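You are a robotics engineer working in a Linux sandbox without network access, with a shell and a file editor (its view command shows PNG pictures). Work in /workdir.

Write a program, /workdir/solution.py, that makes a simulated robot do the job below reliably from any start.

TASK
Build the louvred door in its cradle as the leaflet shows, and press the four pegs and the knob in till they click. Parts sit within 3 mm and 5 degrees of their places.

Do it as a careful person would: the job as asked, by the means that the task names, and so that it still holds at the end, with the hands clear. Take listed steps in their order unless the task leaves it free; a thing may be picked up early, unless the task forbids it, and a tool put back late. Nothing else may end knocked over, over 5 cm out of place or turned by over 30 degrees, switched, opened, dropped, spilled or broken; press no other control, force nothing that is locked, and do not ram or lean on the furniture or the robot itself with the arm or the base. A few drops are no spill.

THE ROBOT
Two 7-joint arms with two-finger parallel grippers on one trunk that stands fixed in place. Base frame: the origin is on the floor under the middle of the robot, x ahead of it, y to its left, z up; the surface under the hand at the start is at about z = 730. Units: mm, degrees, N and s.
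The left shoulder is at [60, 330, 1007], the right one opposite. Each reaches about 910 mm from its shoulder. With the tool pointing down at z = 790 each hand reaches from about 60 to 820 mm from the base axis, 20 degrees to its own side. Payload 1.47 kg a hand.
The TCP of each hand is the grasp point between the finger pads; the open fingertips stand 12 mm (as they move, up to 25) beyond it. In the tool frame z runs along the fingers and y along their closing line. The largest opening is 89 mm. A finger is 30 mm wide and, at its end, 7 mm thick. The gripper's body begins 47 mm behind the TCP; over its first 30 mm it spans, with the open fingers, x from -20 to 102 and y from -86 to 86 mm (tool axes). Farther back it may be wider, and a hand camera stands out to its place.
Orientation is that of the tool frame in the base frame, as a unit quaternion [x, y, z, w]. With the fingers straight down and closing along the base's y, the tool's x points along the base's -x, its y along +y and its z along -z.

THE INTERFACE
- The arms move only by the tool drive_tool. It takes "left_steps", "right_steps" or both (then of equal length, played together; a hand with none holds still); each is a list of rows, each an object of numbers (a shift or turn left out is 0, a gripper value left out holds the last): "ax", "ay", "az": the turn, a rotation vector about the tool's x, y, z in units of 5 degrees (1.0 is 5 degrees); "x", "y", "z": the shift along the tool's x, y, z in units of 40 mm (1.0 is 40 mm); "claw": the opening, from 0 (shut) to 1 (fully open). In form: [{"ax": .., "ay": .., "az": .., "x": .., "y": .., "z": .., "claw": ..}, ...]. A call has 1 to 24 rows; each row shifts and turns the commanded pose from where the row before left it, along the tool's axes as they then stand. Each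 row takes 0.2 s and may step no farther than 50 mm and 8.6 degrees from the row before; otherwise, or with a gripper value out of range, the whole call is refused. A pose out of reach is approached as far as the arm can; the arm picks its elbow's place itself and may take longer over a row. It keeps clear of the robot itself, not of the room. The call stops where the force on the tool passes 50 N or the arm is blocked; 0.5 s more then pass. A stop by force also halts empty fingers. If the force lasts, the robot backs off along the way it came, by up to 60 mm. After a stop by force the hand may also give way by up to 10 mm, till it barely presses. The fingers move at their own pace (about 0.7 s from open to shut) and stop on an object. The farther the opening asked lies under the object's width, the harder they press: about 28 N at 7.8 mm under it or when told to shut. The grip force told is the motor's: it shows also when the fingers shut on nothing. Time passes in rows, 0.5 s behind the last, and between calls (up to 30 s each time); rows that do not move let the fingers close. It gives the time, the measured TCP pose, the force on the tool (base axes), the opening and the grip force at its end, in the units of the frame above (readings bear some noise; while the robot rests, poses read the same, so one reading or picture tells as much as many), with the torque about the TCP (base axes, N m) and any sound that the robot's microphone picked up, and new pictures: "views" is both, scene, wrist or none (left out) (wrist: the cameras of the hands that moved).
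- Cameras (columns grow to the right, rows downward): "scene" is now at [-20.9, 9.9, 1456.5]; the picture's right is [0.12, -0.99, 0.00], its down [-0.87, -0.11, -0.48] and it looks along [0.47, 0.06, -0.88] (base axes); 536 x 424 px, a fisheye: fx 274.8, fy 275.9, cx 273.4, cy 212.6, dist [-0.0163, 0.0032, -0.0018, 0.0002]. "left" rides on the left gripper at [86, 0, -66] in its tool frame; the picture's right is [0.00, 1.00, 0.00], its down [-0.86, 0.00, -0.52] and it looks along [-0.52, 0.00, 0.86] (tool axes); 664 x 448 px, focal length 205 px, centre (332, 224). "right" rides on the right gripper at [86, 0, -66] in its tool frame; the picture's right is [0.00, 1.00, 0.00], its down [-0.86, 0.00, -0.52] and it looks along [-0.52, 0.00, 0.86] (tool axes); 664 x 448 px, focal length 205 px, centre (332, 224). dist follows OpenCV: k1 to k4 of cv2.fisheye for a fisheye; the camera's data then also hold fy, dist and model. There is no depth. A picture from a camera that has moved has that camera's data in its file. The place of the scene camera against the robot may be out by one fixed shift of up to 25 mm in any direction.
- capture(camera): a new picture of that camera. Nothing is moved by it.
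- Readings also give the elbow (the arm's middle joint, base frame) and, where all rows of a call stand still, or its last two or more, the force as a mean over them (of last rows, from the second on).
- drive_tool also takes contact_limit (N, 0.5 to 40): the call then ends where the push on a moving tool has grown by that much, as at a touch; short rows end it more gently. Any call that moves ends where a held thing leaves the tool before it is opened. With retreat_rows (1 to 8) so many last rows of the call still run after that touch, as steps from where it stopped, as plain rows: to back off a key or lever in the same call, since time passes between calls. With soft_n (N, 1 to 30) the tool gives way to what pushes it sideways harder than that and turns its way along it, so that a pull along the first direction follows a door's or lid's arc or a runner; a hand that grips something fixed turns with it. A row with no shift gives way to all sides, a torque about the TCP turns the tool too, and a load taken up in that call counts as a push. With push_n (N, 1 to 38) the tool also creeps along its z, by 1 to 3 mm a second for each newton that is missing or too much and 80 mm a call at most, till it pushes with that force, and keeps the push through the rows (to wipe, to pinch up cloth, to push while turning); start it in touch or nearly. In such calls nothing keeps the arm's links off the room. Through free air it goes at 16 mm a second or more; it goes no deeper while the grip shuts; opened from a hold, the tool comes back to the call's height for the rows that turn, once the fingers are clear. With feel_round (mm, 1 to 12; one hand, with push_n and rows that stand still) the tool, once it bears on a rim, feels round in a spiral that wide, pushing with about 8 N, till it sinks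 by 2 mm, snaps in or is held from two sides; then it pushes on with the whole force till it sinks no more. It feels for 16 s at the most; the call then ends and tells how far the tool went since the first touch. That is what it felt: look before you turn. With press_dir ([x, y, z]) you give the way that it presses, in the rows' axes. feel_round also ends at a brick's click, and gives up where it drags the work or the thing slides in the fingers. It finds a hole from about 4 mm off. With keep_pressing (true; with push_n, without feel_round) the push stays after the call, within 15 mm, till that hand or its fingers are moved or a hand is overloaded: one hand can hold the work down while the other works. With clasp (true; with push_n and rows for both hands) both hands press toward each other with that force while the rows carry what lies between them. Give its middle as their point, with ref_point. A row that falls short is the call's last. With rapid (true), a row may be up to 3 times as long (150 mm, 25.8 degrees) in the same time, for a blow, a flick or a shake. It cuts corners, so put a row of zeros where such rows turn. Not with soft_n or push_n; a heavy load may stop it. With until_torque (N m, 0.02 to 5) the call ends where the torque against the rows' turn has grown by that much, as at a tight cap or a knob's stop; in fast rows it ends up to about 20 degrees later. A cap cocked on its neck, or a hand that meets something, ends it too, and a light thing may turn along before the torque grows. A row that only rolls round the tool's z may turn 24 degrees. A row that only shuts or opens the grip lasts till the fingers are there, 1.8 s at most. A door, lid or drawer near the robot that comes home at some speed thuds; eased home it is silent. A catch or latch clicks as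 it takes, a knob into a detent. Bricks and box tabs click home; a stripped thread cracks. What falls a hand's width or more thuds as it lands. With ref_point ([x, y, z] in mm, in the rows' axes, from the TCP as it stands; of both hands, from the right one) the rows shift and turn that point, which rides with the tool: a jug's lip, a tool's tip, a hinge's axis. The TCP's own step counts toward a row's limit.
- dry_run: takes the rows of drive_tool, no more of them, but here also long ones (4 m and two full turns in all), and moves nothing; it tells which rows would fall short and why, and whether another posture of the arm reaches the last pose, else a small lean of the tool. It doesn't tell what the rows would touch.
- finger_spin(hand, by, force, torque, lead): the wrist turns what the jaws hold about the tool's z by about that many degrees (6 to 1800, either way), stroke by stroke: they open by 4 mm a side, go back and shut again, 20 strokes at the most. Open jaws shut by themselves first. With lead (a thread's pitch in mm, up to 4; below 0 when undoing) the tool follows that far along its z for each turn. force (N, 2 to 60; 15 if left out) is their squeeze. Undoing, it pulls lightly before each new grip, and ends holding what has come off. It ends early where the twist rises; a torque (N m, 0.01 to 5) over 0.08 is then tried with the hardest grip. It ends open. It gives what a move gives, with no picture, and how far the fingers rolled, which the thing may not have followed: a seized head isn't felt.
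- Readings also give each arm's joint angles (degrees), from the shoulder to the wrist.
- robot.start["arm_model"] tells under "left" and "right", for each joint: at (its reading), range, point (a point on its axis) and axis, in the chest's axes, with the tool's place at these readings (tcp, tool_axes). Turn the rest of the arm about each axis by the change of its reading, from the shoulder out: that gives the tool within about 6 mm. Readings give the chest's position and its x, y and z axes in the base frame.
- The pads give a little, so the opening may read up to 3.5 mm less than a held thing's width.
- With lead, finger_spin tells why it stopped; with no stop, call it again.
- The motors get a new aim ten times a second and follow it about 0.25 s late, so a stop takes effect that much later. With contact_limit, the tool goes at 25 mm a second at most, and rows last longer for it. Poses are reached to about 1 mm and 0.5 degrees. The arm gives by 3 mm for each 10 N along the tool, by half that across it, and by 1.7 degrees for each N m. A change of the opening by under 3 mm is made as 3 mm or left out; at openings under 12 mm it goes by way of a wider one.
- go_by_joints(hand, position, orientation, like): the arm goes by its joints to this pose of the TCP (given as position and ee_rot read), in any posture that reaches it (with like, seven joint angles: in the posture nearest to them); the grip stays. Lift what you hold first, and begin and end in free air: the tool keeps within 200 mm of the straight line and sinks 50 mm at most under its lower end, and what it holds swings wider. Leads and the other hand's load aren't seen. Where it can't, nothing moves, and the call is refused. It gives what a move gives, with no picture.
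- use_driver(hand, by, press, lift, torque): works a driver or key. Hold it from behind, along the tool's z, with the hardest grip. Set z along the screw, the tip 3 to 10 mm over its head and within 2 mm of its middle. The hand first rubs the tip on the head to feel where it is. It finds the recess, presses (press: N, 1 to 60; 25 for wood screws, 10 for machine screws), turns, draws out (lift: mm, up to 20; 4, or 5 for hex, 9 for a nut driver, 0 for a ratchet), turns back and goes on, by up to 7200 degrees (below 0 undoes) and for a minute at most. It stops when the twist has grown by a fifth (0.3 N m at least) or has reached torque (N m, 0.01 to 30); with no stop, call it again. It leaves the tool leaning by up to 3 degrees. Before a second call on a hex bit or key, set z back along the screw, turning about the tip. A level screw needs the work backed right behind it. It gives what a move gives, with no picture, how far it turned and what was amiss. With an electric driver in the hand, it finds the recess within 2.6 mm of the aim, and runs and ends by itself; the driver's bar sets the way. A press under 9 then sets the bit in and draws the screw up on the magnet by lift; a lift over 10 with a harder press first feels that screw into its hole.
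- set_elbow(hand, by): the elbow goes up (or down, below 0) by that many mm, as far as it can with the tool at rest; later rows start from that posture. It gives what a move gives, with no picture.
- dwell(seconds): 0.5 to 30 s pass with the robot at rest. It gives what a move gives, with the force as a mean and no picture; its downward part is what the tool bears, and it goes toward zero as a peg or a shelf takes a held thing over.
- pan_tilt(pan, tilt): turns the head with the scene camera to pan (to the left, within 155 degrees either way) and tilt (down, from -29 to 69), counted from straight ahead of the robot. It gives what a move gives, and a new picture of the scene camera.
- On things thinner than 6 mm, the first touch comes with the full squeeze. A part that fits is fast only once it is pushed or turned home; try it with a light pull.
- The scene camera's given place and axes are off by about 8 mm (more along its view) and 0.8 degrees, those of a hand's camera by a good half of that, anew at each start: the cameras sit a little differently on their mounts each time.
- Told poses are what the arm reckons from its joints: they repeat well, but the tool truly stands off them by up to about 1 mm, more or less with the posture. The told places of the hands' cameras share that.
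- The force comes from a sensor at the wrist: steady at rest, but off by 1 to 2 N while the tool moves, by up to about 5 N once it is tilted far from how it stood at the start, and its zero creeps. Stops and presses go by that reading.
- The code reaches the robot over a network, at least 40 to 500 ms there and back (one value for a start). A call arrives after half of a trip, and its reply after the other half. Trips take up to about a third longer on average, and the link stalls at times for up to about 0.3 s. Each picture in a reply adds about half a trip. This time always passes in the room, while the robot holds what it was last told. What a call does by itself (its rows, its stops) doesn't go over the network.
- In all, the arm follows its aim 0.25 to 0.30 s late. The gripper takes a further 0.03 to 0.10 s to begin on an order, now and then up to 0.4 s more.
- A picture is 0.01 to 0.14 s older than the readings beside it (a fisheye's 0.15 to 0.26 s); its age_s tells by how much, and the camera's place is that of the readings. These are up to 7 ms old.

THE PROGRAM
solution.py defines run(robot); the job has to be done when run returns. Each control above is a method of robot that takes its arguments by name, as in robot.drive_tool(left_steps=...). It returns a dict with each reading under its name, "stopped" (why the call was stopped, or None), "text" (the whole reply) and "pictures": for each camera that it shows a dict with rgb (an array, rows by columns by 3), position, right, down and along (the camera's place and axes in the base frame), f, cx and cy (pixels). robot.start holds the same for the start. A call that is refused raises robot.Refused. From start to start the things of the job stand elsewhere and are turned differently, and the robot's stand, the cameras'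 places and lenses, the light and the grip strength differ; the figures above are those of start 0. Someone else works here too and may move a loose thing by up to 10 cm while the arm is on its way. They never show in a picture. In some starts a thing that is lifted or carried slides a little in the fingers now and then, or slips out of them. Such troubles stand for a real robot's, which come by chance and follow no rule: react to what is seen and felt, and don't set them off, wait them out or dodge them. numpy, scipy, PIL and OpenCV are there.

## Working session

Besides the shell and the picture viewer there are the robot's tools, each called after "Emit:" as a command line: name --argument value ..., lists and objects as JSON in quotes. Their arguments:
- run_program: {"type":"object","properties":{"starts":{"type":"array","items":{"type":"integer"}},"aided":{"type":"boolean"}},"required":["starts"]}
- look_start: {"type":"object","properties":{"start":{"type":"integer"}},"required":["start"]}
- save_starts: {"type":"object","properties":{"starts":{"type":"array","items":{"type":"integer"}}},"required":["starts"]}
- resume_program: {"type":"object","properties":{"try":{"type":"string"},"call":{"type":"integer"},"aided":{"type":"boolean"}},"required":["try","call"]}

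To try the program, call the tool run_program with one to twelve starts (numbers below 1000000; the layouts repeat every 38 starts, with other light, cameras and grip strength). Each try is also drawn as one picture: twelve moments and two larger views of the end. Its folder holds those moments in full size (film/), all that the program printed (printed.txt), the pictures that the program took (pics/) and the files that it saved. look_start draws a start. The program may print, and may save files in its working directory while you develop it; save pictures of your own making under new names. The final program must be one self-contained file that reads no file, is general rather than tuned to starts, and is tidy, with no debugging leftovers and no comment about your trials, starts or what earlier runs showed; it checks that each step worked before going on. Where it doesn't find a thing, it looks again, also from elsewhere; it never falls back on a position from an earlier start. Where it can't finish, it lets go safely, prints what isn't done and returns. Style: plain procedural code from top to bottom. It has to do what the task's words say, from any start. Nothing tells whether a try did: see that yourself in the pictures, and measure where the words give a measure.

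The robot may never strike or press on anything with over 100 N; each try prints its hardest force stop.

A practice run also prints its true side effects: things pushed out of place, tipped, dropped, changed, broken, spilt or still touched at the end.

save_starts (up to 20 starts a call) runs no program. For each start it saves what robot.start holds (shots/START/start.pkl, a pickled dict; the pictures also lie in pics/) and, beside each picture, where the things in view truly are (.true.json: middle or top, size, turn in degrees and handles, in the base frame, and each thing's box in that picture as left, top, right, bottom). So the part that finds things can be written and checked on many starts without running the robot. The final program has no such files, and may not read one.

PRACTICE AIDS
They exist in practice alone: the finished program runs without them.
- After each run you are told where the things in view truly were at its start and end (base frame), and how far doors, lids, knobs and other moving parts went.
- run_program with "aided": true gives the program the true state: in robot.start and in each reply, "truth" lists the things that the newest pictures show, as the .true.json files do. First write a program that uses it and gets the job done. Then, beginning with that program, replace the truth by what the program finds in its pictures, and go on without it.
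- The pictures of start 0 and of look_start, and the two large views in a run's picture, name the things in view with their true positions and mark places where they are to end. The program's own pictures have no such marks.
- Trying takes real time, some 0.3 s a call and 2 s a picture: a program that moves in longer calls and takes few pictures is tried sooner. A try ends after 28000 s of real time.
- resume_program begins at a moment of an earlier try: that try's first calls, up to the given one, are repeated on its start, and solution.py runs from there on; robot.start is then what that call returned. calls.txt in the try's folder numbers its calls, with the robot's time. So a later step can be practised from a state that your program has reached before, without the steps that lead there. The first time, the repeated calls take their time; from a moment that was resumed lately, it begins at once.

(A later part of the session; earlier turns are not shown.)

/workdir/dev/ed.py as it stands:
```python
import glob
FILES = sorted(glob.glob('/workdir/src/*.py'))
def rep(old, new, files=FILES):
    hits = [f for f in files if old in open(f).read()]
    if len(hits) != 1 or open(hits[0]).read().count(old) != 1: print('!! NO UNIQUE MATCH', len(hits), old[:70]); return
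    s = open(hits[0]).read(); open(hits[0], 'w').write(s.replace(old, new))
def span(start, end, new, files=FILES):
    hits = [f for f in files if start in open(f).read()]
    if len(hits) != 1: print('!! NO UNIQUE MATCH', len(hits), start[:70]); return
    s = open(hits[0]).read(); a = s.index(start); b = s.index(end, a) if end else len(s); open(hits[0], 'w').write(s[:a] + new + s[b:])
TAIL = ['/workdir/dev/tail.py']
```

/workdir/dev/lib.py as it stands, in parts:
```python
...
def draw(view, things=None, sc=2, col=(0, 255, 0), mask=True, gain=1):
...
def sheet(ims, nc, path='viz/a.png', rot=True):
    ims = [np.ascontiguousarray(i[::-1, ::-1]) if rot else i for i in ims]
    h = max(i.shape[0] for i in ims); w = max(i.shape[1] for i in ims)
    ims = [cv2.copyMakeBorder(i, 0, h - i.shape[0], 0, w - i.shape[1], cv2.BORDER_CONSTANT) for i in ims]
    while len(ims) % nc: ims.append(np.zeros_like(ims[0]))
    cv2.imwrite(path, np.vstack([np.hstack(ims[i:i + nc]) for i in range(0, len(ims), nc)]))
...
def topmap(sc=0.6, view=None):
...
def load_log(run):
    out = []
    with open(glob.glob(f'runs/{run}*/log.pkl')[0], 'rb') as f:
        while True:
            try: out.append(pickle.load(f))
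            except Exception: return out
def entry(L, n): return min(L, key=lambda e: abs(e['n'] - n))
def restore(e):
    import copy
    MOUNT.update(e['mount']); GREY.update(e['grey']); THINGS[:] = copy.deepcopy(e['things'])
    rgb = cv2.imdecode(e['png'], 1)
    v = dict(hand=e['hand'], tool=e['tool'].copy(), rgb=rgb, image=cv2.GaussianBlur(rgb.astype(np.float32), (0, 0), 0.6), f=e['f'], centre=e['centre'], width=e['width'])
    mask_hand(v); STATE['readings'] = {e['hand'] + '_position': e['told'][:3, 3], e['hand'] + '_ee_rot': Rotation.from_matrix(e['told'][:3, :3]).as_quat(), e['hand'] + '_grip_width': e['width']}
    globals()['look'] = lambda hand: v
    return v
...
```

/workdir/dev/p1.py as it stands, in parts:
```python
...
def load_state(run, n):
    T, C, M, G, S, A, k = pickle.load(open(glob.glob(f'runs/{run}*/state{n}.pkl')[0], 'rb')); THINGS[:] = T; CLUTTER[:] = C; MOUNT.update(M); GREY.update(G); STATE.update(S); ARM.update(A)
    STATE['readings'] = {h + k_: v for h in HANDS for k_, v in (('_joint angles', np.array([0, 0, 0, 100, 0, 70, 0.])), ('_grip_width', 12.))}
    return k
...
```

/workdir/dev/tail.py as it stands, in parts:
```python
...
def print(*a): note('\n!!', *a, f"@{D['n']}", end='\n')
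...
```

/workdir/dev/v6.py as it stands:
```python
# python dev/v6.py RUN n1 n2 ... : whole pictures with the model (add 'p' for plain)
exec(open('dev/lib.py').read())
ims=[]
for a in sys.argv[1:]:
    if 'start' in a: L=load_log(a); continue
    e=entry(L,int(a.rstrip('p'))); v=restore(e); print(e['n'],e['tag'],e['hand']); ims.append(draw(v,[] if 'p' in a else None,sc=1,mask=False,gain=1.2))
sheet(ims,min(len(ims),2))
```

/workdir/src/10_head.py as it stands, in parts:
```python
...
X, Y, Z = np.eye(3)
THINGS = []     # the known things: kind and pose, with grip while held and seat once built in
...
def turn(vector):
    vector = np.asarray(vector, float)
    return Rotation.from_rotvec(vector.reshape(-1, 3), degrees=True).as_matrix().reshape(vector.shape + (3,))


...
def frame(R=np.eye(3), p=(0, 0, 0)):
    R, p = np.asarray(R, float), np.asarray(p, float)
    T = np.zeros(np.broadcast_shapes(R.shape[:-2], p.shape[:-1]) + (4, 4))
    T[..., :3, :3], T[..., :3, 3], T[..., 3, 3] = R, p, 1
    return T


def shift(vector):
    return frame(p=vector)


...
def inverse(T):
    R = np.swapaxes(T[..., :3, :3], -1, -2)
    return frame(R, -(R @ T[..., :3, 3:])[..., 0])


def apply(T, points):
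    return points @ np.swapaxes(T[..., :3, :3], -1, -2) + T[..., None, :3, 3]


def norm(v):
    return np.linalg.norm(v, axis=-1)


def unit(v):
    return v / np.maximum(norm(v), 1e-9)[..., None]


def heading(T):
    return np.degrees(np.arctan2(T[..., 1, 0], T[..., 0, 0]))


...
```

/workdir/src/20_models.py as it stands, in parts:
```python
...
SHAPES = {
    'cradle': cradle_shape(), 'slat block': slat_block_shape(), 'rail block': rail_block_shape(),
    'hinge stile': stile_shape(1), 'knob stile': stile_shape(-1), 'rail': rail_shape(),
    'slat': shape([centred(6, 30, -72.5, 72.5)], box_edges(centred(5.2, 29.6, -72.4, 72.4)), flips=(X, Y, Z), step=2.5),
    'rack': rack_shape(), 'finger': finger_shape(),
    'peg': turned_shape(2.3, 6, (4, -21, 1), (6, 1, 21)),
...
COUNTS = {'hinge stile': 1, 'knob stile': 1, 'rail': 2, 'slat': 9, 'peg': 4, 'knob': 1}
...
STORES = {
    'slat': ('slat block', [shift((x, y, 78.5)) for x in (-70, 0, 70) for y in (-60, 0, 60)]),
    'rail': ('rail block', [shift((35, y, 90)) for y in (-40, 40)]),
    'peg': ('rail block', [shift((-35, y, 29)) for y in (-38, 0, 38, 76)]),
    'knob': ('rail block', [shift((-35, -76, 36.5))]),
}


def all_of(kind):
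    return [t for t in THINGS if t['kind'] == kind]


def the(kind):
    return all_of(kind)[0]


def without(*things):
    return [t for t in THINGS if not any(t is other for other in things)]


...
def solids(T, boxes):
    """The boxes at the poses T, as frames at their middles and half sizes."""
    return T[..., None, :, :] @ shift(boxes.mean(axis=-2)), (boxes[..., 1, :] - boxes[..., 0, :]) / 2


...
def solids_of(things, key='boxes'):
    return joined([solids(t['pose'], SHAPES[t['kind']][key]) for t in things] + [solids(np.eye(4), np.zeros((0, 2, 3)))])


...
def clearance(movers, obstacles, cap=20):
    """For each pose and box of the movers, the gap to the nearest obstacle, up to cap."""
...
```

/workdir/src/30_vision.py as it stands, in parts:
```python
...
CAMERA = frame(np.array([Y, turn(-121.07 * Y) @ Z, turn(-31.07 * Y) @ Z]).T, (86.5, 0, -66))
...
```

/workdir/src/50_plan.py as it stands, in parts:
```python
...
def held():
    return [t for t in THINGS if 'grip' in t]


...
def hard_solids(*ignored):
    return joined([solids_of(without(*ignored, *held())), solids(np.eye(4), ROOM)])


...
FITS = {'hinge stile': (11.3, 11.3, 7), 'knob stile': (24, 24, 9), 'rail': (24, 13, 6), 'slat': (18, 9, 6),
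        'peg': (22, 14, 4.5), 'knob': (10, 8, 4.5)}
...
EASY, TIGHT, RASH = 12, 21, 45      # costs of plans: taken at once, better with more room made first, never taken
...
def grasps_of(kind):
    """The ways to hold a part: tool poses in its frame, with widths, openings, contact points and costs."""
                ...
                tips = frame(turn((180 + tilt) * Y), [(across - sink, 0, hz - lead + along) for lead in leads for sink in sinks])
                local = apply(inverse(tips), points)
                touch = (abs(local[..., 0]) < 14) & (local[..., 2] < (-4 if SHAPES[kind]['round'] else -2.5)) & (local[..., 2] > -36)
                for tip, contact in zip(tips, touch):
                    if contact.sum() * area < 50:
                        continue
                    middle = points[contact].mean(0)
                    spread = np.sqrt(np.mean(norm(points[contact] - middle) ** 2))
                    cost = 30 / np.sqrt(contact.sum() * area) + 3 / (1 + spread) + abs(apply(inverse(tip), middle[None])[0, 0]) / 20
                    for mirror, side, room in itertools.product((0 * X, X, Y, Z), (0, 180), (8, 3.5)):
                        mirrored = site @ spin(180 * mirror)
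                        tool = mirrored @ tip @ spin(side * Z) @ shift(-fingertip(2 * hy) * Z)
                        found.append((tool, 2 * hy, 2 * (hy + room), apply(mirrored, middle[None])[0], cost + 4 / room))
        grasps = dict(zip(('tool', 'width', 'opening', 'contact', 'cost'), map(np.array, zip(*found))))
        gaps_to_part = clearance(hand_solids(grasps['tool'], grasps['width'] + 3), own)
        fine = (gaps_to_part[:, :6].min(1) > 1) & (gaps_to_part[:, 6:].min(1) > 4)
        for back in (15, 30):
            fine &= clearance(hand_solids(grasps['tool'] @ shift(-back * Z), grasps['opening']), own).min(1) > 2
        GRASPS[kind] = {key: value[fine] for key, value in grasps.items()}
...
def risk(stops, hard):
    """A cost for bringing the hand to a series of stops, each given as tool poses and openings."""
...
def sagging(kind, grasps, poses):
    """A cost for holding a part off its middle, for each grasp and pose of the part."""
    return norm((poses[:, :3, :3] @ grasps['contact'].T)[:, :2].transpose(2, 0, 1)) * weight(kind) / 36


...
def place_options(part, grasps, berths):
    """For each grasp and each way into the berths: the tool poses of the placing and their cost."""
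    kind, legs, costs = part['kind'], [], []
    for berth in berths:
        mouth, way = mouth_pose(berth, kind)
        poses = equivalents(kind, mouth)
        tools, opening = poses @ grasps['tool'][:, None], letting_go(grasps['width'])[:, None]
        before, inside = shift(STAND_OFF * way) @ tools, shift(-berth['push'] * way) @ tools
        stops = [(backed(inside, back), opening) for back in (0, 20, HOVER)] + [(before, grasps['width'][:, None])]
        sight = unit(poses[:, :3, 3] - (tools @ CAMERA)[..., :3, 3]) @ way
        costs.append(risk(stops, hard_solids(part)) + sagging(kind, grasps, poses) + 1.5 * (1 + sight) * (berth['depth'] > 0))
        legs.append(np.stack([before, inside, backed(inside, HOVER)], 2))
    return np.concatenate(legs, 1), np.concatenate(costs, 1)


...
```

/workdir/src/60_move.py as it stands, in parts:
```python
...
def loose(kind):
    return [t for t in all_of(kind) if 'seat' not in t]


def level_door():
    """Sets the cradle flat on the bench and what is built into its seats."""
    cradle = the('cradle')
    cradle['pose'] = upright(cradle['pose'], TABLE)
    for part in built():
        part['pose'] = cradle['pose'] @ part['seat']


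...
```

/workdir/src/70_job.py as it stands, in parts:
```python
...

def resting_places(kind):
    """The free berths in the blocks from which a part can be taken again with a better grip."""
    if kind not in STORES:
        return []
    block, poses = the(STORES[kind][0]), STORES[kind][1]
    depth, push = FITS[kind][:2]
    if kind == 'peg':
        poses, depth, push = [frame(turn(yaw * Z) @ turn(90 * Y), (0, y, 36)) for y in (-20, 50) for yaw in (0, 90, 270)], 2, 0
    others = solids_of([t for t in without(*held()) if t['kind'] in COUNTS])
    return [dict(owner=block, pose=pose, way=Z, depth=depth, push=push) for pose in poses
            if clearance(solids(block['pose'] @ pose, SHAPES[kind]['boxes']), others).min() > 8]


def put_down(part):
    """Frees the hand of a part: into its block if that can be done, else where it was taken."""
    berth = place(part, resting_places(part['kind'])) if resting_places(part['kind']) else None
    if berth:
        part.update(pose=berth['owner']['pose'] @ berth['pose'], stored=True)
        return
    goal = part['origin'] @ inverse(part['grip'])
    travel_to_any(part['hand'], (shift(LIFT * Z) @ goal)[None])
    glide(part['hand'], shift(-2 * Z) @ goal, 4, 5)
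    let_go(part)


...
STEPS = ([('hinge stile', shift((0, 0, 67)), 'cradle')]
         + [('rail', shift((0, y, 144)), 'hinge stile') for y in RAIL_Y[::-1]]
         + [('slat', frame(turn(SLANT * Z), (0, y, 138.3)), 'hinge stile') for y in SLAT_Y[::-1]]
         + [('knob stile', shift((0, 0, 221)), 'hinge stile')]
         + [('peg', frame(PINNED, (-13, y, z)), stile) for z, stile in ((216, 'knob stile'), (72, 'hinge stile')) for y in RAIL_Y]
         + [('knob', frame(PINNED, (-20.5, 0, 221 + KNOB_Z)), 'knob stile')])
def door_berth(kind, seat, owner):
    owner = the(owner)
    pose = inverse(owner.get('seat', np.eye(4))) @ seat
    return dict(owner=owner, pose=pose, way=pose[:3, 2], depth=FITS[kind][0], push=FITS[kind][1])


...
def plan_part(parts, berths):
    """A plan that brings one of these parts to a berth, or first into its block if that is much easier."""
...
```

```bash
cd /workdir; cat > dev/t1.py <<'E'
# python dev/t1.py RUN a b : held part against the truth
exec(open('dev/lib.py').read())
L=load_log(sys.argv[1]); a,b=map(int,sys.argv[2:4])
for e,nx in zip(L,L[1:]):
    if not a<=e['n']<=b or not e['truth']: continue
    v=restore(e); kind=e['tag'].split(' ',1)[-1]
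    p=(held() or sorted(all_of(kind),key=lambda t:norm(t['pose'][:3,3]-apply(v['tool'],60*Z[None])[0])) or [None])[0]
    if not p: continue
    c=[t for t in e['truth'] if kind in t['name']]
    if not c: print(e['n'],e['tag'],'none'); continue
    t=min(c,key=lambda t:norm(p['pose'][:3,3]-t['centre']))
    d=(np.array(t['centre'])-p['pose'][:3,3])
    print(e['n'],e['tag'],'truth-est',d.round(1),'in part',(d@p['pose'][:3,:3]).round(1),'tilt',t['tilt'],'est tilt',np.degrees(np.arccos(abs(p['pose'][2,2]))).round(1), t['centre'])
E
python dev/t1.py 038_start17 244 424; python dev/t1.py 038_start17 510 650
```

```text
244 pick slat truth-est [-2.8 -0.5 -1.2] in part [-2.8 -0.3 -1.2] tilt 0 est tilt 1.0 [735.0, -21.0, 808.0]
254 grip slat truth-est [-2.6 -2.2 -0.3] in part [-3.4 -0.3 -0.3] tilt 2 est tilt 0.2 [548.0, 314.0, 913.0]
256 grip slat truth-est [-1.7 -1.3 -0.4] in part [-2.2 -0.1 -0.4] tilt 2 est tilt 0.5 [571.0, 314.0, 915.0]
258 grip slat truth-est [-1.4 -0.2 -0.2] in part [-1.3  0.6 -0.2] tilt 3 est tilt 0.4 [593.0, 316.0, 915.0]
280 seat slat truth-est [-0.6  1.3 -8.4] in part [ 0.2  1.3 -8.4] tilt 1 est tilt 0.2 [594.0, 316.0, 869.0]
284 pick slat truth-est [-0.9 -0.3 -1.5] in part [-0.9 -0.3 -1.5] tilt 0 est tilt 0.4 [600.0, -91.0, 808.0]
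294 grip slat truth-est [-0.8  0.7 -1.1] in part [-0.2  1.1 -1.1] tilt 0 est tilt 0.2 [549.0, 288.0, 913.0]
296 grip slat truth-est [-0.6 -0.1 -0.8] in part [-0.6  0.3 -0.8] tilt 0 est tilt 0.2 [573.0, 288.0, 914.0]
298 grip slat truth-est [-0.4  0.4 -1.4] in part [-0.1  0.6 -1.4] tilt 0 est tilt 0.3 [595.0, 289.0, 914.0]
304 seat slat truth-est [-0.4 -0.1 -8.5] in part [-0.4  0.2 -8.5] tilt 0 est tilt 0.3 [595.0, 289.0, 868.0]
308 pick slat truth-est [-0.7 -0.5 -1.4] in part [-0.8 -0.5 -1.4] tilt 0 est tilt 0.3 [670.0, -86.0, 808.0]
319 grip slat truth-est [-1.  -0.7 -0.1] in part [-1.2  0.  -0.1] tilt 0 est tilt 0.1 [550.0, 260.0, 914.0]
321 grip slat truth-est [ 0.1  0.  -0.4] in part [ 0.1 -0.  -0.4] tilt 0 est tilt 0.4 [572.0, 260.0, 915.0]
323 grip slat truth-est [-7.1 -5.  -0.6] in part [-8.7 -0.  -0.5] tilt 8 est tilt 0.6 [588.0, 255.0, 916.0]
346 grip slat truth-est [-10.6  -6.3  -0.5] in part [-12.2   0.8   1. ] tilt 5 est tilt 6.7 [547.0, 259.0, 914.0]
348 grip slat truth-est [-3.9 -1.6 -0.5] in part [-4.1  0.9 -0.5] tilt 4 est tilt 0.5 [570.0, 259.0, 915.0]
350 grip slat truth-est [-3.3 -2.  -0. ] in part [-3.8  0.2 -0. ] tilt 5 est tilt 0.3 [590.0, 258.0, 916.0]
384 grip slat truth-est [-6.7 -3.7 -0.5] in part [-7.7  0.8 -0.5] tilt 8 est tilt 0.3 [544.0, 257.0, 914.0]
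386 grip slat truth-est [-7.5 -4.2 -0.3] in part [-8.5  0.7 -0.3] tilt 8 est tilt 0.2 [566.0, 256.0, 916.0]
388 grip slat truth-est [-7.8 -5.2 -0.1] in part [-9.3  0.2 -0. ] tilt 8 est tilt 0.3 [587.0, 255.0, 915.0]
417 seat slat truth-est [ 3.1 29.1 -7.3] in part [19.1 22.1 -7.3] tilt 1 est tilt 0.1 [596.0, 289.0, 869.0]
420 seat slat truth-est [ 1.3 29.6 -1.4] in part [18.1 23.5 -1.3] tilt 1 est tilt 0.8 [596.0, 289.0, 869.0]
422 seat slat truth-est [ 1.3 29.6 -1.4] in part [18.1 23.5 -1.3] tilt 1 est tilt 0.8 [596.0, 289.0, 869.0]
511 pick slat truth-est [ 0.2  0.6 -1.7] in part [ 0.3  0.6 -1.7] tilt 0 est tilt 0.3 [675.0, -145.0, 808.0]
521 grip slat truth-est [-0.8 -0.  -1.2] in part [-0.7  0.5 -1.2] tilt 1 est tilt 0.3 [549.0, 205.0, 913.0]
523 grip slat truth-est [-0.9 -0.9 -1.2] in part [-1.2 -0.2 -1.2] tilt 1 est tilt 0.3 [571.0, 203.0, 914.0]
525 grip slat truth-est [-0.8 -0.6 -1. ] in part [-1.  0. -1.] tilt 1 est tilt 0.3 [594.0, 203.0, 915.0]
547 grip slat truth-est [-2.4 -0.5 -1.3] in part [-2.3  0.9 -1.3] tilt 3 est tilt 0.3 [548.0, 203.0, 913.0]
549 grip slat truth-est [-2.7 -0.6 -0.8] in part [-2.5  1.1 -0.8] tilt 3 est tilt 0.2 [570.0, 203.0, 915.0]
551 grip slat truth-est [-2.4 -0.7 -0.9] in part [-2.3  0.8 -0.9] tilt 3 est tilt 0.2 [592.0, 203.0, 914.0]
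580 grip slat truth-est [-4.7 -3.1 -1.1] in part [-5.7  0.1 -1. ] tilt 5 est tilt 0.3 [546.0, 202.0, 913.0]
582 grip slat truth-est [-5.7 -2.8 -0.7] in part [-6.3  1.  -0.7] tilt 5 est tilt 0.4 [567.0, 202.0, 915.0]
584 grip slat truth-est [-5.2 -2.9 -1.2] in part [-6.   0.6 -1.2] tilt 5 est tilt 0.3 [590.0, 200.0, 914.0]
617 grip slat truth-est [-8.2 -4.8 -1.1] in part [-9.4  0.7 -1.1] tilt 8 est tilt 0.3 [542.0, 200.0, 914.0]
619 grip slat truth-est [-8.1 -4.5 -0.6] in part [-9.2  0.9 -0.5] tilt 8 est tilt 0.4 [564.0, 200.0, 915.0]
621 grip slat truth-est [-8.1 -4.1 -0.5] in part [-9.   1.2 -0.5] tilt 8 est tilt 0.3 [586.0, 199.0, 915.0]
641 seat slat truth-est [ -5.6   0.4 -15.3] in part [ -4.5   3.5 -15.3] tilt 19 est tilt 0.3 [584.0, 200.0, 861.0]
644 seat slat truth-est [-10.8  -3.6 -15.5] in part [-10.9   3.2 -15.6] tilt 19 est tilt 0.5 [584.0, 200.0, 861.0]
646 seat slat truth-est [-10.8  -3.6 -15.5] in part [-10.9   3.2 -15.6] tilt 19 est tilt 0.5 [584.0, 200.0, 861.0]
```

```bash
cd /workdir; cat dev/q13.py; cat dev/q6.py; cat dev/p1.py; cat dev/q14.py; ls runs | head -80 | tr '\n' ' '
```

```text
# plays the rail steps on the model
exec(open("dev/q6.py").read().split("\nif __name__")[0])
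for s in map(int, sys.argv[1:]):
    run = glob.glob(f'runs/03[456]_start{s}')[0][5:]; views = [restore(e) for e in load_log(run) if e['tag'] == 'survey']; load_state(run, 0); out = []; t0 = time.time()
    for v in views: mask_hand(v)
    if len(loose('rail')) < 2: find_parts(views, ['rail']); map_clutter(views)
    the('hinge stile')['seat'] = STEPS[0][1]; level_door(); k = 1
    while loose('rail') and len(out) < 7:
        berths = [door_berth(*STEPS[k])]; parts = sorted(loose('rail'), key=lambda t: t['pose'][:3, 3] @ (0.2, -1, -3)); plan = plan_part(parts, berths); cost = plan['cost'] if plan else np.inf
        room = cost > TIGHT and plan_room(parts, berths, cost if cost < RASH else np.inf)
        if room:
            thing, move, hand, q, tool = room; out.append(f"{cost:.0f}:{thing['kind'][:6]}{move[:2].round().astype(int).tolist()}{hand[0]}".replace(' ', ''))
            displace(riders(thing), move); thing['shoved'] = thing.get('shoved', []) + [unit(move)]
        elif cost > RASH: out.append('FAIL'); break
        else:
            out.append(f"{cost:.0f}{plan['hand'][0]}w{plan['width']:.0f}t{tl(plan['pose'] @ plan['tool'])}>{tl(plan['place'])}" + 's' * ('staged' in plan))
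            if 'staged' in plan: b = resting_places('rail')[0]; plan['part'].update(pose=b['owner']['pose'] @ b['pose'], stored=True)
            else: plan['part']['seat'] = STEPS[k][1]; level_door(); k += 1
    print(s, *out, f'{time.time() - t0:.0f}s', flush=True)
# peg worlds with the door built
exec(open('dev/p1.py').read().split("if __name__")[0])
OLD = {0: '033_start0', 6: '033_start6', 7: None, 8: '033_start8', 9: '033_start9', 10: '033_start10', 1: '030_start1'}
def peg_world(s):
    if s < 11:
        run = OLD[s]; ns = sorted((int(f.split('state')[1][:-4].rstrip('t')), f) for f in glob.glob(f'runs/{run}/state*.pkl'))
        n = [f.split('state')[1][:-4] for n, f in ns if pickle.load(open(f, 'rb'))[-1] == 14][0]; load_state(run, n)
    else:
        run = glob.glob(f'runs/03[456]_start{s}')[0][5:]; load_state(run, 0); far = [t['pose'] for t in loose('peg')]; load_state(run, 1)
        poses = pickle.load(open(f'dev/pegs{s}.pkl', 'rb')) + [t['pose'] for t in loose('peg')] + far
        poses = [p for i, p in enumerate(poses) if all(norm(p[:3, 3] - q[:3, 3]) > 20 for q in poses[:i]) and norm(p[:3, 3] - the('rail block')['pose'][:3, 3]) < 250]
        odd = [t for t in loose('rail')]
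        THINGS[:] = [t for t in THINGS if t['kind'] in FIXTURES + ('rack', 'knob')] + [dict(kind='peg', pose=p) for p in poses]
        THINGS.extend(dict(kind=k, seat=seat, pose=np.eye(4)) for k, seat, _ in STEPS[:13]); level_door()
        if len(odd) < 2: CLUTTER[:] = []
    clear_clutter(loose('peg'))
def in_block(p): return str(apply(inverse(the('rail block')['pose']), p[None, :3, 3])[0].round().astype(int).tolist()[:2]).replace(' ', '') + f"{heading(inverse(the('rail block')['pose']) @ p @ spin(-90 * Y)):.0f}"
def brief(p): return '-' if not p else f"{p['cost']:.0f}{p['hand'][0]}{'e' if p['width'] > 30 else ''}"
if __name__ == '__main__':
    for s in map(int, sys.argv[1:]):
        peg_world(s); out = []; t0 = time.time()
        for part in loose('peg'):
            if part['pose'][2, 2] > 0.5: continue
            a = plan_transfer(part, [door_berth(*STEPS[16])]); b = plan_transfer(part, resting_places('peg')) if not a or a['cost'] > 18 else 0
            if b != 0: out.append(f"{in_block(part['pose'])} {brief(a)}/{brief(b)}")
        if out: print(s, ' | '.join(out), flush=True)
# python dev/p1.py RUN STATE : plans for the step of that state
exec(open('dev/lib.py').read())
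def load_state(run, n):
    T, C, M, G, S, A, k = pickle.load(open(glob.glob(f'runs/{run}*/state{n}.pkl')[0], 'rb')); THINGS[:] = T; CLUTTER[:] = C; MOUNT.update(M); GREY.update(G); STATE.update(S); ARM.update(A)
    STATE['readings'] = {h + k_: v for h in HANDS for k_, v in (('_joint angles', np.array([0, 0, 0, 100, 0, 70, 0.])), ('_grip_width', 12.))}
    return k
def tl(T): return round(float(np.degrees(np.arccos(np.clip(-T[2,2],-1,1)))))
def show(p): return None if not p else (p['hand'], round(float(p['cost']), 1), tl(p['part']['pose'] @ p['tool']), tl(p['place']), six(p['tool']).round(1), p['place'][:3, 3].round())
if __name__ == '__main__':
    k = load_state(sys.argv[1], sys.argv[2]); kind, seat, owner = STEPS[k]
    for part in loose(kind):
        print(part['pose'][:3, 3].round(), part['pose'][:3, 2].round(2))
        print(' direct', show(plan_transfer(part, [door_berth(kind, seat, owner)])))
        if resting_places(kind): print(' staged', show(plan_transfer(part, resting_places(kind))))
exec(open("dev/q6.py").read().split("\nif __name__")[0])
k = load_state(sys.argv[1], sys.argv[2]); kind = STEPS[k][0]; berths = [door_berth(*STEPS[k])]; parts = loose(kind)
for t in parts: print(t['pose'][:3, 3].round(), t['pose'][:3, :3].T.round(2).tolist(), 'gap', clearance(solids_of([t]), solids_of(without(t))).min().round(1))
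plan = plan_part(parts, berths); print(show(plan), plan and 'staged' in plan)
room = plan_room(parts, berths, np.inf); print(room and (room[0]['kind'], room[1].round(), room[2]))
002_start1 004_start0 005_start0 006_start0 007_start0 008_start0 009_start0 009_start1 009_start15 009_start17 009_start18 009_start19 009_start23 009_start30 009_start33 009_start35 009_start6 009_start7 010_start0 011_start0 012_start0 013_start0 014_start0 015_start0 016_start0 017_start0 018_start0 019_start0 020_start0 021_start0 022_start0 022_start1 022_start2 022_start3 022_start4 022_start5 022_start8 022_start9 023_start0 024_start0 025_start1 026_start1 027_start1 028_start1 029_start1 030_start1 031_start1 032_start0 032_start2 032_start3 032_start4 032_start5 032_start6 033_start0 033_start10 033_start6 033_start7 033_start8 033_start9 034_start11 034_start12 034_start13 034_start14 034_start15 034_start16 034_start17 034_start18 034_start19 034_start20 034_start21 034_start22 035_start23 035_start24 035_start25 035_start26 035_start27 035_start28 035_start29 035_start30 035_start31 
```

```bash
cd /workdir; cat > dev/q15.py <<'E'
# plays the slat steps on the model, edge grips dearer by argv[1]
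exec(open("dev/q6.py").read().split("\nif __name__")[0])
g = grasps_of('slat'); g['cost'] = g['cost'] + float(sys.argv[1]) * (g['width'] > 10)
for s in map(int, sys.argv[2:]):
    run = glob.glob(f'runs/03[456]_start{s}')[0][5:]; load_state(run, 0); out = []; t0 = time.time()
    THINGS[:] = without(*all_of('rail'), the('hinge stile')); THINGS.extend(dict(kind=k, seat=seat, pose=np.eye(4)) for k, seat, _ in STEPS[:3]); level_door(); k = 3
    while loose('slat') and len(out) < 14:
        berths = [door_berth(*STEPS[k])]; parts = sorted(loose('slat'), key=lambda t: t['pose'][:3, 3] @ (0.2, -1, -3)); plan = plan_part(parts, berths); cost = plan['cost'] if plan else np.inf
        if cost > RASH: out.append('FAIL'); break
        out.append(f"{cost:.0f}{plan['hand'][0]}{'E' * int(plan['width'] > 10)}" + 's' * ('staged' in plan))
        if 'staged' in plan: b = min(resting_places('slat'), key=lambda b: norm((b['owner']['pose'] @ b['pose'])[:2, 3] - plan['place'][:2, 3])); plan['part'].update(pose=b['owner']['pose'] @ b['pose'], stored=True)
        else: plan['part']['seat'] = STEPS[k][1]; level_door(); k += 1
    print(s, *out, f"blk{the('slat block')['pose'][:2,3].round().astype(int).tolist()}{heading(the('slat block')['pose']):.0f}", f'{time.time() - t0:.0f}s', flush=True)
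E
export OMP_NUM_THREADS=1; (timeout 560 python dev/q15.py 8 17 11 12 13 14 15 16 18 19 20 21 22 23 > /tmp/a1.txt 2>&1 &) ; timeout 560 python dev/q15.py 8 24 25 26 27 28 29 30 31 32 33 34 35 36 37 > /tmp/a2.txt 2>&1; sleep 5; cat /tmp/a1.txt /tmp/a2.txt
```

```text
17 6l 7l 10l 7l 8l 12l 7l 10l 6rs 11l blk[655, -87]4 10s
11 5l 6l 6l 6l 6l 7l 6l 6r 9r blk[551, -103]-174 7s
12 5l 6l 6l 6l 6l 7l 6l 6l 9r blk[545, -56]0 7s
13 5l 6l 6l 6l 6l 6r 5r 5r 8r blk[490, -128]-176 8s
14 5l 6l 7l 6l 6l 7l 6l 7l 9r blk[555, -79]-1 7s
15 6l 7l 9l 6l 8l 9r 6r 6r 9r blk[592, -161]180 7s
16 5l 6l 6l 6l 6l 6r 5r 5r 8r blk[506, -122]179 7s
18 6l 7l 9l 6l 8l 8r 6r 6r 9r blk[605, -151]-178 7s
19 7l 8l 11r 8l 7r 6r 5r 5r 9r blk[605, -201]-179 7s
20 5l 6l 8l 6l 6l 7r 6r 6r 9r blk[554, -118]-174 8s
21 5l 6l 6l 6l 6l 6r 5r 5r 8r blk[485, -121]-179 8s
22 5l 6l 7l 6l 7l 9l 6l 7l 12l blk[600, -65]-180 6s
23 6l 6l 8l 6l 6r 6r 5r 5r 9r blk[550, -165]-0 7s
24 5l 6l 7l 6l 6l 6r 5r 5r 8r blk[510, -152]2 8s
25 5l 6l 7l 6l 6l 8l 6l 7l 11l blk[601, -53]-171 6s
26 5l 6l 6l 5l 6l 6l 5l 6l 9r blk[500, -15]-180 7s
27 7l 9l 7l 10l 8l 5rs 6l 5rs 6l 4rs 7l 5rs 13l blk[649, -136]-7 27s
28 5l 6l 7l 6l 6l 8l 6l 7l 11l blk[600, -15]-180 6s
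29 5l 6l 8l 6l 7l 9l 6l 8l 12l blk[592, -86]176 7s
30 6l 6l 8l 6l 7l 9l 7l 8l 4rs 10l blk[609, -91]180 11s
31 6l 8l 12l 7l 9l 8l 11l 6rs 6l 5rs 12l blk[650, -115]-180 15s
32 6l 7l 9r 6l 6r 6r 5r 5r 9r blk[557, -171]176 7s
33 5l 6l 7l 6l 6l 7l 6l 7l 9r blk[561, -71]179 8s
34 5l 6l 7l 6l 6l 7l 6l 7l 9r blk[544, -91]174 7s
35 6l 7l 9l 7l 8l 8r 6r 6r 9r blk[600, -165]180 7s
36 6l 6r 6r 5r 5r 5r 5r 5r 8r blk[495, -228]-175 7s
37 6l 7l 9l 7l 8l 8r 6r 6r 9r blk[598, -180]4 7s
```

```bash
cd /workdir; python - <<'E'
exec(open('dev/ed.py').read())
rep("""                    cost = 30 / np.sqrt(contact.sum() * area) + 3 / (1 + spread) + abs(apply(inverse(tip), middle[None])[0, 0]) / 20
""","""                    cost = 30 / np.sqrt(contact.sum() * area) + 3 / (1 + spread) + abs(apply(inverse(tip), middle[None])[0, 0]) / 20
                    cost += 8 * (hx < 4)    # held by narrow edges, a part swings easily
""")
E
python dev/t1.py 038_start17 130 190; head -5 runs/038_start23/out.txt | cut -c1-600;  python dev/t1.py 038_start23 85 300
```

```text
135 pick rail truth-est [ 0.1 -0.1 -1. ] in part [1.  0.1 0.1] tilt 90 est tilt 89.8 [535.0, -256.0, 744.0]
143 grip rail truth-est [-0.2  0.5 -0.1] in part [ 0.1 -0.2 -0.5] tilt 90 est tilt 89.8 [534.0, -256.0, 793.0]
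149 grip rail truth-est [ 0.1 -0.1  1.1] in part [ 0.1  0.1 -1.1] tilt 180 est tilt 0.2 [564.0, 142.0, 927.0]
151 grip rail truth-est [-0.  -0.1  1.4] in part [-0.   0.1 -1.4] tilt 180 est tilt 0.5 [580.0, 126.0, 927.0]
153 grip rail truth-est [-1.   0.2  1.3] in part [-1.  -0.2 -1.3] tilt 180 est tilt 0.1 [594.0, 113.0, 927.0]
171 grip rail truth-est [-2.9 -0.8  2.6] in part [-2.9  0.7 -2.6] tilt 178 est tilt 0.1 [562.0, 141.0, 928.0]
173 grip rail truth-est [-0.7 -0.1  0.9] in part [-0.8  0.1 -0.9] tilt 179 est tilt 0.2 [579.0, 127.0, 926.0]
175 grip rail truth-est [-1.2 -0.5  1.3] in part [-1.2  0.5 -1.3] tilt 179 est tilt 0.2 [594.0, 113.0, 927.0]
188 seat rail truth-est [-0.3 -0.8 -6.6] in part [-0.3  0.8  6.6] tilt 180 est tilt 0.3 [595.0, 111.0, 874.0]
survey t=58 cpu=51 cradle(495.2 159.8) peg:3
0 hinge s@35 | R c5 w28 t1>0 d0.9 m90@39 g28.1 T(-0.0 0.6 11.9)(0.7 0.1 0.0) p-1.1 m89@61 t=127
1 rail@61 | L c6 w40 t15>15 d2.6 m53@67 g40.0 T(0.3 -0.6 15.3) p-3.0 m62@87 t=178
2 rail@87 | L c29 w28 t1>90 d0.8 m80@93 g28.1 [refused@103] t(0.2 -0.4 0.7) t(0.7 -0.2 0.8) t(2.8 -0.1 0.9) t(-0.7 0.0 0.9) t(1.8 -0.6 -0.2) t(1.7 -1.7 -0.3) t(0.3 1.0 -0.1) t(5.3 0.2 -0.2) T(-3.7 0.5 15.0) m19@175 
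!! rail: the rail is not in its seat @175
87 seat rail truth-est [ -0.5  -0.3 -10.5] in part [ -0.4  -0.3 -10.5] tilt 0 est tilt 0.3 [495.0, 309.0, 874.0]
93 pick rail truth-est [-0.1  0.5 -0.5] in part [0.4 0.5 0. ] tilt 90 est tilt 90.0 [404.0, -290.0, 744.0]
101 grip rail truth-est [ 0.3  0.2 -0.9] in part [0.9 0.1 0.3] tilt 90 est tilt 89.8 [404.0, -290.0, 792.0]
106 grip rail truth-est [-0.9  0.5  0.2] in part [-0.9 -0.5 -0.2] tilt 1 est tilt 0.0 [449.0, 10.0, 926.0]
108 grip rail truth-est [-0.2 -0.5  0.2] in part [-0.2  0.5 -0.2] tilt 1 est tilt 0.2 [472.0, 9.0, 927.0]
110 grip rail truth-est [-1.1  0.1  0.7] in part [-1.1 -0.1 -0.7] tilt 1 est tilt 0.1 [492.0, 9.0, 926.0]
134 grip rail truth-est [-4.4  1.2  1.3] in part [-4.4 -1.2 -1.4] tilt 3 est tilt 0.5 [447.0, 11.0, 926.0]
136 grip rail truth-est [-2.4  0.8  0.2] in part [-2.4 -0.8 -0.2] tilt 3 est tilt 0.3 [469.0, 10.0, 926.0]
138 grip rail truth-est [-2.   0.8  0.6] in part [-2.  -0.8 -0.6] tilt 2 est tilt 0.5 [491.0, 10.0, 926.0]
168 seat rail truth-est [-2.9  3.3 -7.2] in part [-2.9 -3.2  7.2] tilt 10 est tilt 0.2 [487.0, 13.0, 875.0]
173 seat rail truth-est [-7.6  3.6 -6.2] in part [-7.7  3.7 -6. ] tilt 10 est tilt 1.4 [487.0, 13.0, 875.0]
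175 seat rail truth-est [-7.6  3.6 -6.2] in part [-7.7  3.7 -6. ] tilt 10 est tilt 1.4 [487.0, 13.0, 875.0]
217 pick rail truth-est [-0.5  0.  -0.9] in part [-0.3 -0.   0.9] tilt 10 est tilt 9.7 [487.0, 13.0, 875.0]
225 grip rail truth-est [-0.5  0.  -0.1] in part [-0.4 -0.   0.2] tilt 9 est tilt 8.1 [488.0, 13.0, 923.0]
227 grip rail truth-est [0.7 0.8 0.1] in part [ 0.7 -0.8 -0.1] tilt 0 est tilt 0.2 [451.0, 10.0, 926.0]
229 grip rail truth-est [-0.5  0.6  1.8] in part [-0.5 -0.6 -1.8] tilt 2 est tilt 0.5 [472.0, 11.0, 928.0]
231 grip rail truth-est [ 0.9 -0.4  1.6] in part [ 0.9  0.4 -1.6] tilt 1 est tilt 0.3 [496.0, 9.0, 928.0]
238 seat rail truth-est [-0.5  0.7 -9. ] in part [-0.5 -0.7  9. ] tilt 0 est tilt 0.3 [495.0, 10.0, 874.0]
243 pick slat truth-est [-0.2  0.4 -0.9] in part [-0.2  0.4 -0.9] tilt 0 est tilt 0.2 [480.0, -105.0, 808.0]
253 grip slat truth-est [ 0.6 -1.2 -4.4] in part [-0.2 -1.3 -4.5] tilt 1 est tilt 0.2 [464.0, 238.0, 910.0]
255 grip slat truth-est [ 0.8 -1.3 -4.5] in part [-0.2 -1.5 -4.5] tilt 1 est tilt 0.5 [480.0, 254.0, 911.0]
257 grip slat truth-est [ 0.   0.8 -5. ] in part [ 0.5  0.6 -5. ] tilt 1 est tilt 0.2 [494.0, 272.0, 911.0]
264 seat slat truth-est [-0.6  1.3 -9. ] in part [ 0.2  1.4 -9. ] tilt 0 est tilt 0.4 [495.0, 272.0, 868.0]
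268 pick slat truth-est [ 0.1  0.3 -1.1] in part [ 0.1  0.3 -1.1] tilt 0 est tilt 0.3 [550.0, -105.0, 808.0]
278 grip slat truth-est [-0.6  0.  -0.8] in part [-0.4  0.4 -0.8] tilt 0 est tilt 0.2 [449.0, 244.0, 914.0]
280 grip slat truth-est [ 0.2 -0.2  0. ] in part [ 0.1 -0.2  0. ] tilt 0 est tilt 0.1 [473.0, 243.0, 915.0]
282 grip slat truth-est [-0.1 -0.8 -0.1] in part [-0.5 -0.6 -0.1] tilt 1 est tilt 0.4 [495.0, 243.0, 916.0]
290 seat slat truth-est [ 1.   0.1 -7.9] in part [ 0.9 -0.5 -7.9] tilt 1 est tilt 0.1 [496.0, 244.0, 868.0]
293 pick slat truth-est [-0.3  0.3 -0.8] in part [-0.3  0.3 -0.8] tilt 0 est tilt 0.2 [620.0, -105.0, 808.0]
```

```bash
cd /workdir; python dev/v6.py 038_start17 143 153 038_start23 101 110
```

```text
143 grip rail right
153 grip rail right
101 grip rail left
110 grip rail left
```

View /workdir/viz/a.png

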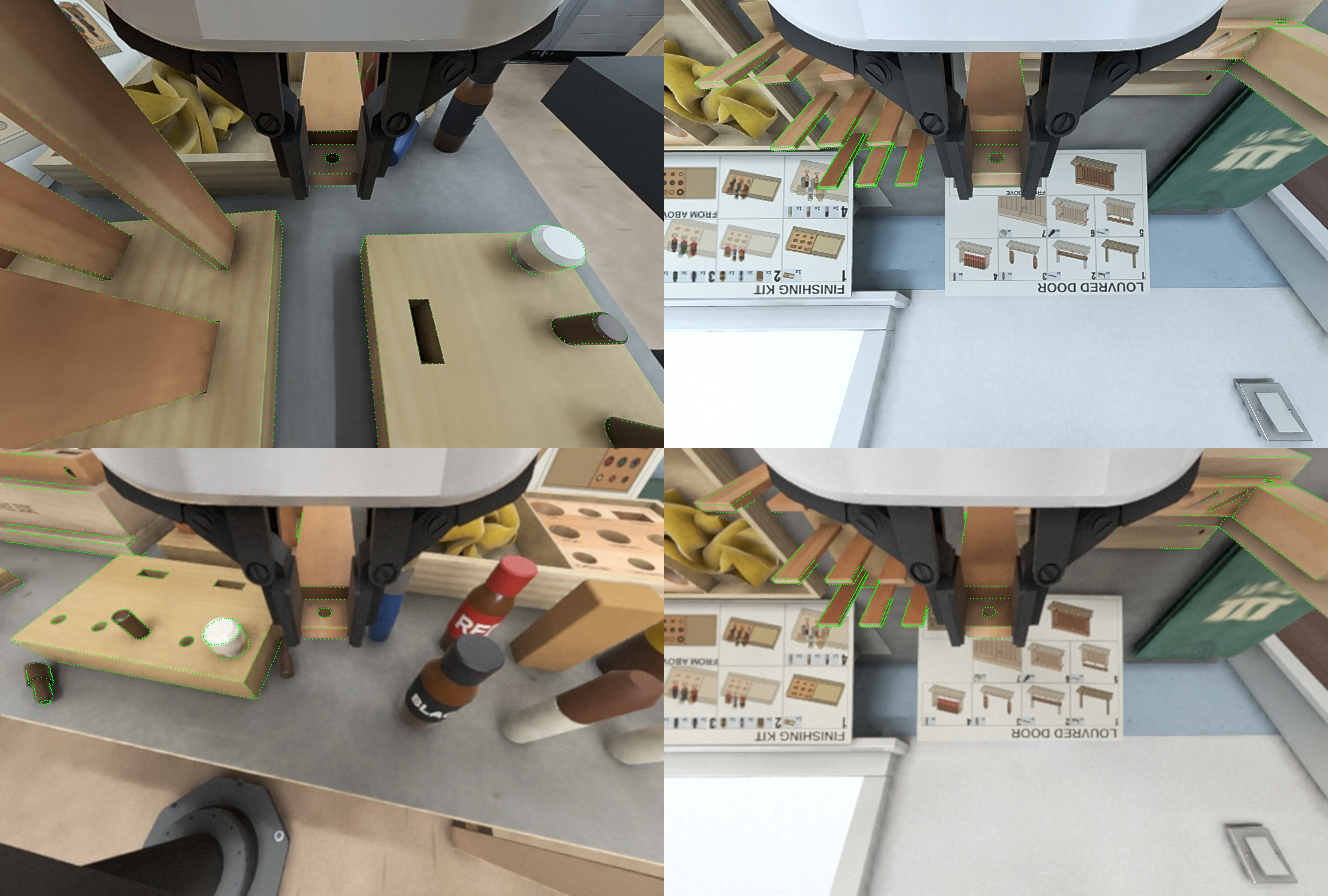

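```bash
cd /workdir; python - <<'E'
exec(open('dev/ed.py').read())
rep("cost += 8 * (hx < 4) ","cost += 8 * (hx < 5.5) ")
rep("""        sight = unit(poses[:, :3, 3] - (tools @ CAMERA)[..., :3, 3]) @ way
        costs.append(risk(stops, hard_solids(part)) + sagging(kind, grasps, poses) + 1.5 * (1 + sight) * (berth['depth'] > 0))
""","""        eyes = tools @ CAMERA
        sight = unit(mouth[:3, 3] + SHAPES[kind]['boxes'][..., 2].min() * way - eyes[..., :3, 3])
        blind = 1.5 * (1 + sight @ way) + 6 * (abs(np.sum(sight * eyes[..., :3, 1], -1)) > 0.63)
        costs.append(risk(stops, hard_solids(part)) + sagging(kind, grasps, poses) + blind)
""")
E
export OMP_NUM_THREADS=1; (timeout 560 python dev/q13.py 17 22 15 19 30 > /tmp/a1.txt 2>&1 &) ; timeout 560 python dev/q13.py 23 31 18 26 11 > /tmp/a2.txt 2>&1; sleep 15; cat /tmp/a1.txt /tmp/a2.txt
```

```text
17 5lw40t15>15 50:slatb[26,2]r 16rw40t15>75 16s
22 5lw40t15>15 11lw40t15>75 3s
15 5lw40t15>15 14lw10t52>45 4s
19 7rw40t23>45 8rw28t30>60s 5rw40t15>15 13s
30 5lw40t15>15 12lw10t15>75 5s
23 5lw40t15>15 38lw28t1>90 10s
31 5lw40t15>15 13lw40t30>60 4s
18 5lw40t15>15 7rw40t24>45 11s
26 6lw40t15>15 5rw40t15>15 3s
11 5lw40t15>15 5rw40t15>15 3s
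```

```bash
cd /workdir; cat dev/q7.py; cat > /tmp/m.py <<'E'
exec(open("dev/q6.py").read().split("\nif __name__")[0])
load_state('038_start23', 87); a = topmap(1.3)[380:950, 900:1600]
L = load_log('038_start23'); v = restore(entry(L, 93)); b = draw(v, [], sc=1, mask=False)[::-1, ::-1]
v = restore([e for e in L if e['tag']=='survey'][9]); c = draw(v, [], sc=1, mask=False)[::-1, ::-1]
sheet([a, b, c], 2, rot=False)
E
python /tmp/m.py
```

```text
exec(open("dev/q6.py").read().split("\nif __name__")[0])
ims = []
for s in map(int, sys.argv[1:]):
    run = glob.glob(f'runs/03[456]_start{s}')[0][5:]; v = restore([e for e in load_log(run) if e['tag'] == 'survey'][6]); peg_world(s)
    c = the('rail block')['pose'][:3, 3]; im = topmap(1.0); x, y = int(710 - c[1]), int(920 - c[0])
    ims += [im[y - 150:y + 110, x - 20:x + 300], cv2.resize(zoom(v, c + (0, -170, 40), 100, 2, [], 1.2)[::-1, ::-1], (260, 260))]
sheet([np.hstack(ims[i:i + 2]) for i in range(0, len(ims), 2)], 2, rot=False)
```

View /workdir/viz/a.png

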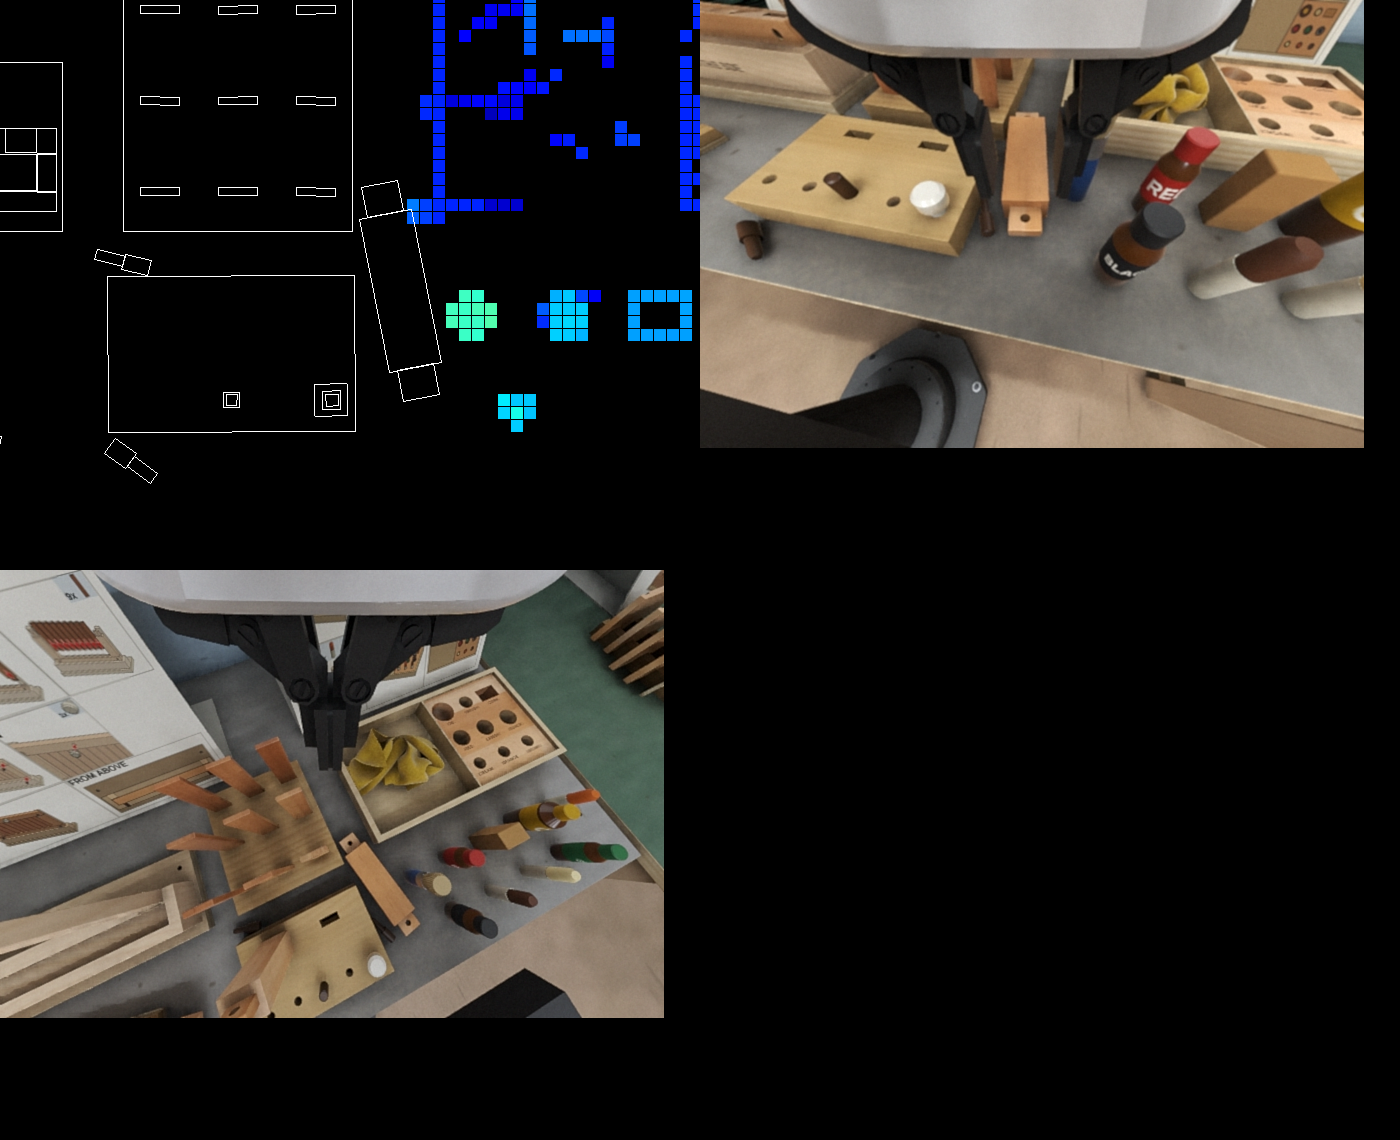

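```bash
cd /workdir; python - <<'E'
exec(open('dev/ed.py').read())
span("def resting_places(kind):","def put_down(part):",'''def resting_places(kind):
    """The free berths in and on the blocks from which a part can be taken again with a better grip."""
    if kind not in STORES:
        return []
    block, slots = the(STORES[kind][0]), STORES[kind][1] * (kind != 'peg')
    berths = [dict(owner=block, pose=pose, way=Z, depth=FITS[kind][0], push=FITS[kind][1]) for pose in slots]
    berths += [dict(owner=block, pose=pose, way=Z, depth=2, push=0) for pose in LAID_DOWN.get(kind, [])]
    others = solids_of([t for t in without(*held()) if t['kind'] in COUNTS])
    return [berth for berth in berths if clearance(solids(block['pose'] @ berth['pose'], SHAPES[kind]['boxes']), others).min() > 8]


''')
rep("""    'knob': ('rail block', [shift((-35, -76, 36.5))]),
}
""","""    'knob': ('rail block', [shift((-35, -76, 36.5))]),
}
# Where a part can lie on top of its block between two grips.
LAID_DOWN = {'peg': [frame(turn(yaw * Z) @ turn(90 * Y), (0, y, 36)) for y in (-20, 50) for yaw in (0, 90, 270)],
             'rail': [frame(turn(90 * Z) @ turn(90 * Y), (20, 10, 44))]}
""")
E
grep -n "def span" -A12 dev/ed.py; grep -n "def put_down" src/70_job.py; tail -n 8 runs/038_start23/out.txt | cut -c1-900; tail -n 8 runs/038_start33/out.txt | cut -c1-900
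```

```text
7:def span(start, end, new, files=FILES):
8-    hits = [f for f in files if start in open(f).read()]
9-    if len(hits) != 1: print('!! NO UNIQUE MATCH', len(hits), start[:70]); return
10-    s = open(hits[0]).read(); a = s.index(start); b = s.index(end, a) if end else len(s); open(hits[0], 'w').write(s[:a] + new + s[b:])
11-TAIL = ['/workdir/dev/tail.py']
248:def put_down(part):
16 peg@712 close  [70] 
!! peg: no way to grip a peg @727
survey t=1406 cpu=22 cradle(495.4 159.7) peg:3
16 peg@766 close  [70] 
!! peg: no way to grip a peg @780

!! Not done: peg, knob @780
end t=1468 real=2449 cpu=304 looks=177
16 peg@747 close  [69] 
!! peg: no way to grip a peg @761
survey t=1409 cpu=22 cradle(494.4 260.3) 
16 peg@799 close  [70] 
!! peg: no way to grip a peg @813

!! Not done: peg, knob @813
end t=1460 real=2548 cpu=390 looks=192
```

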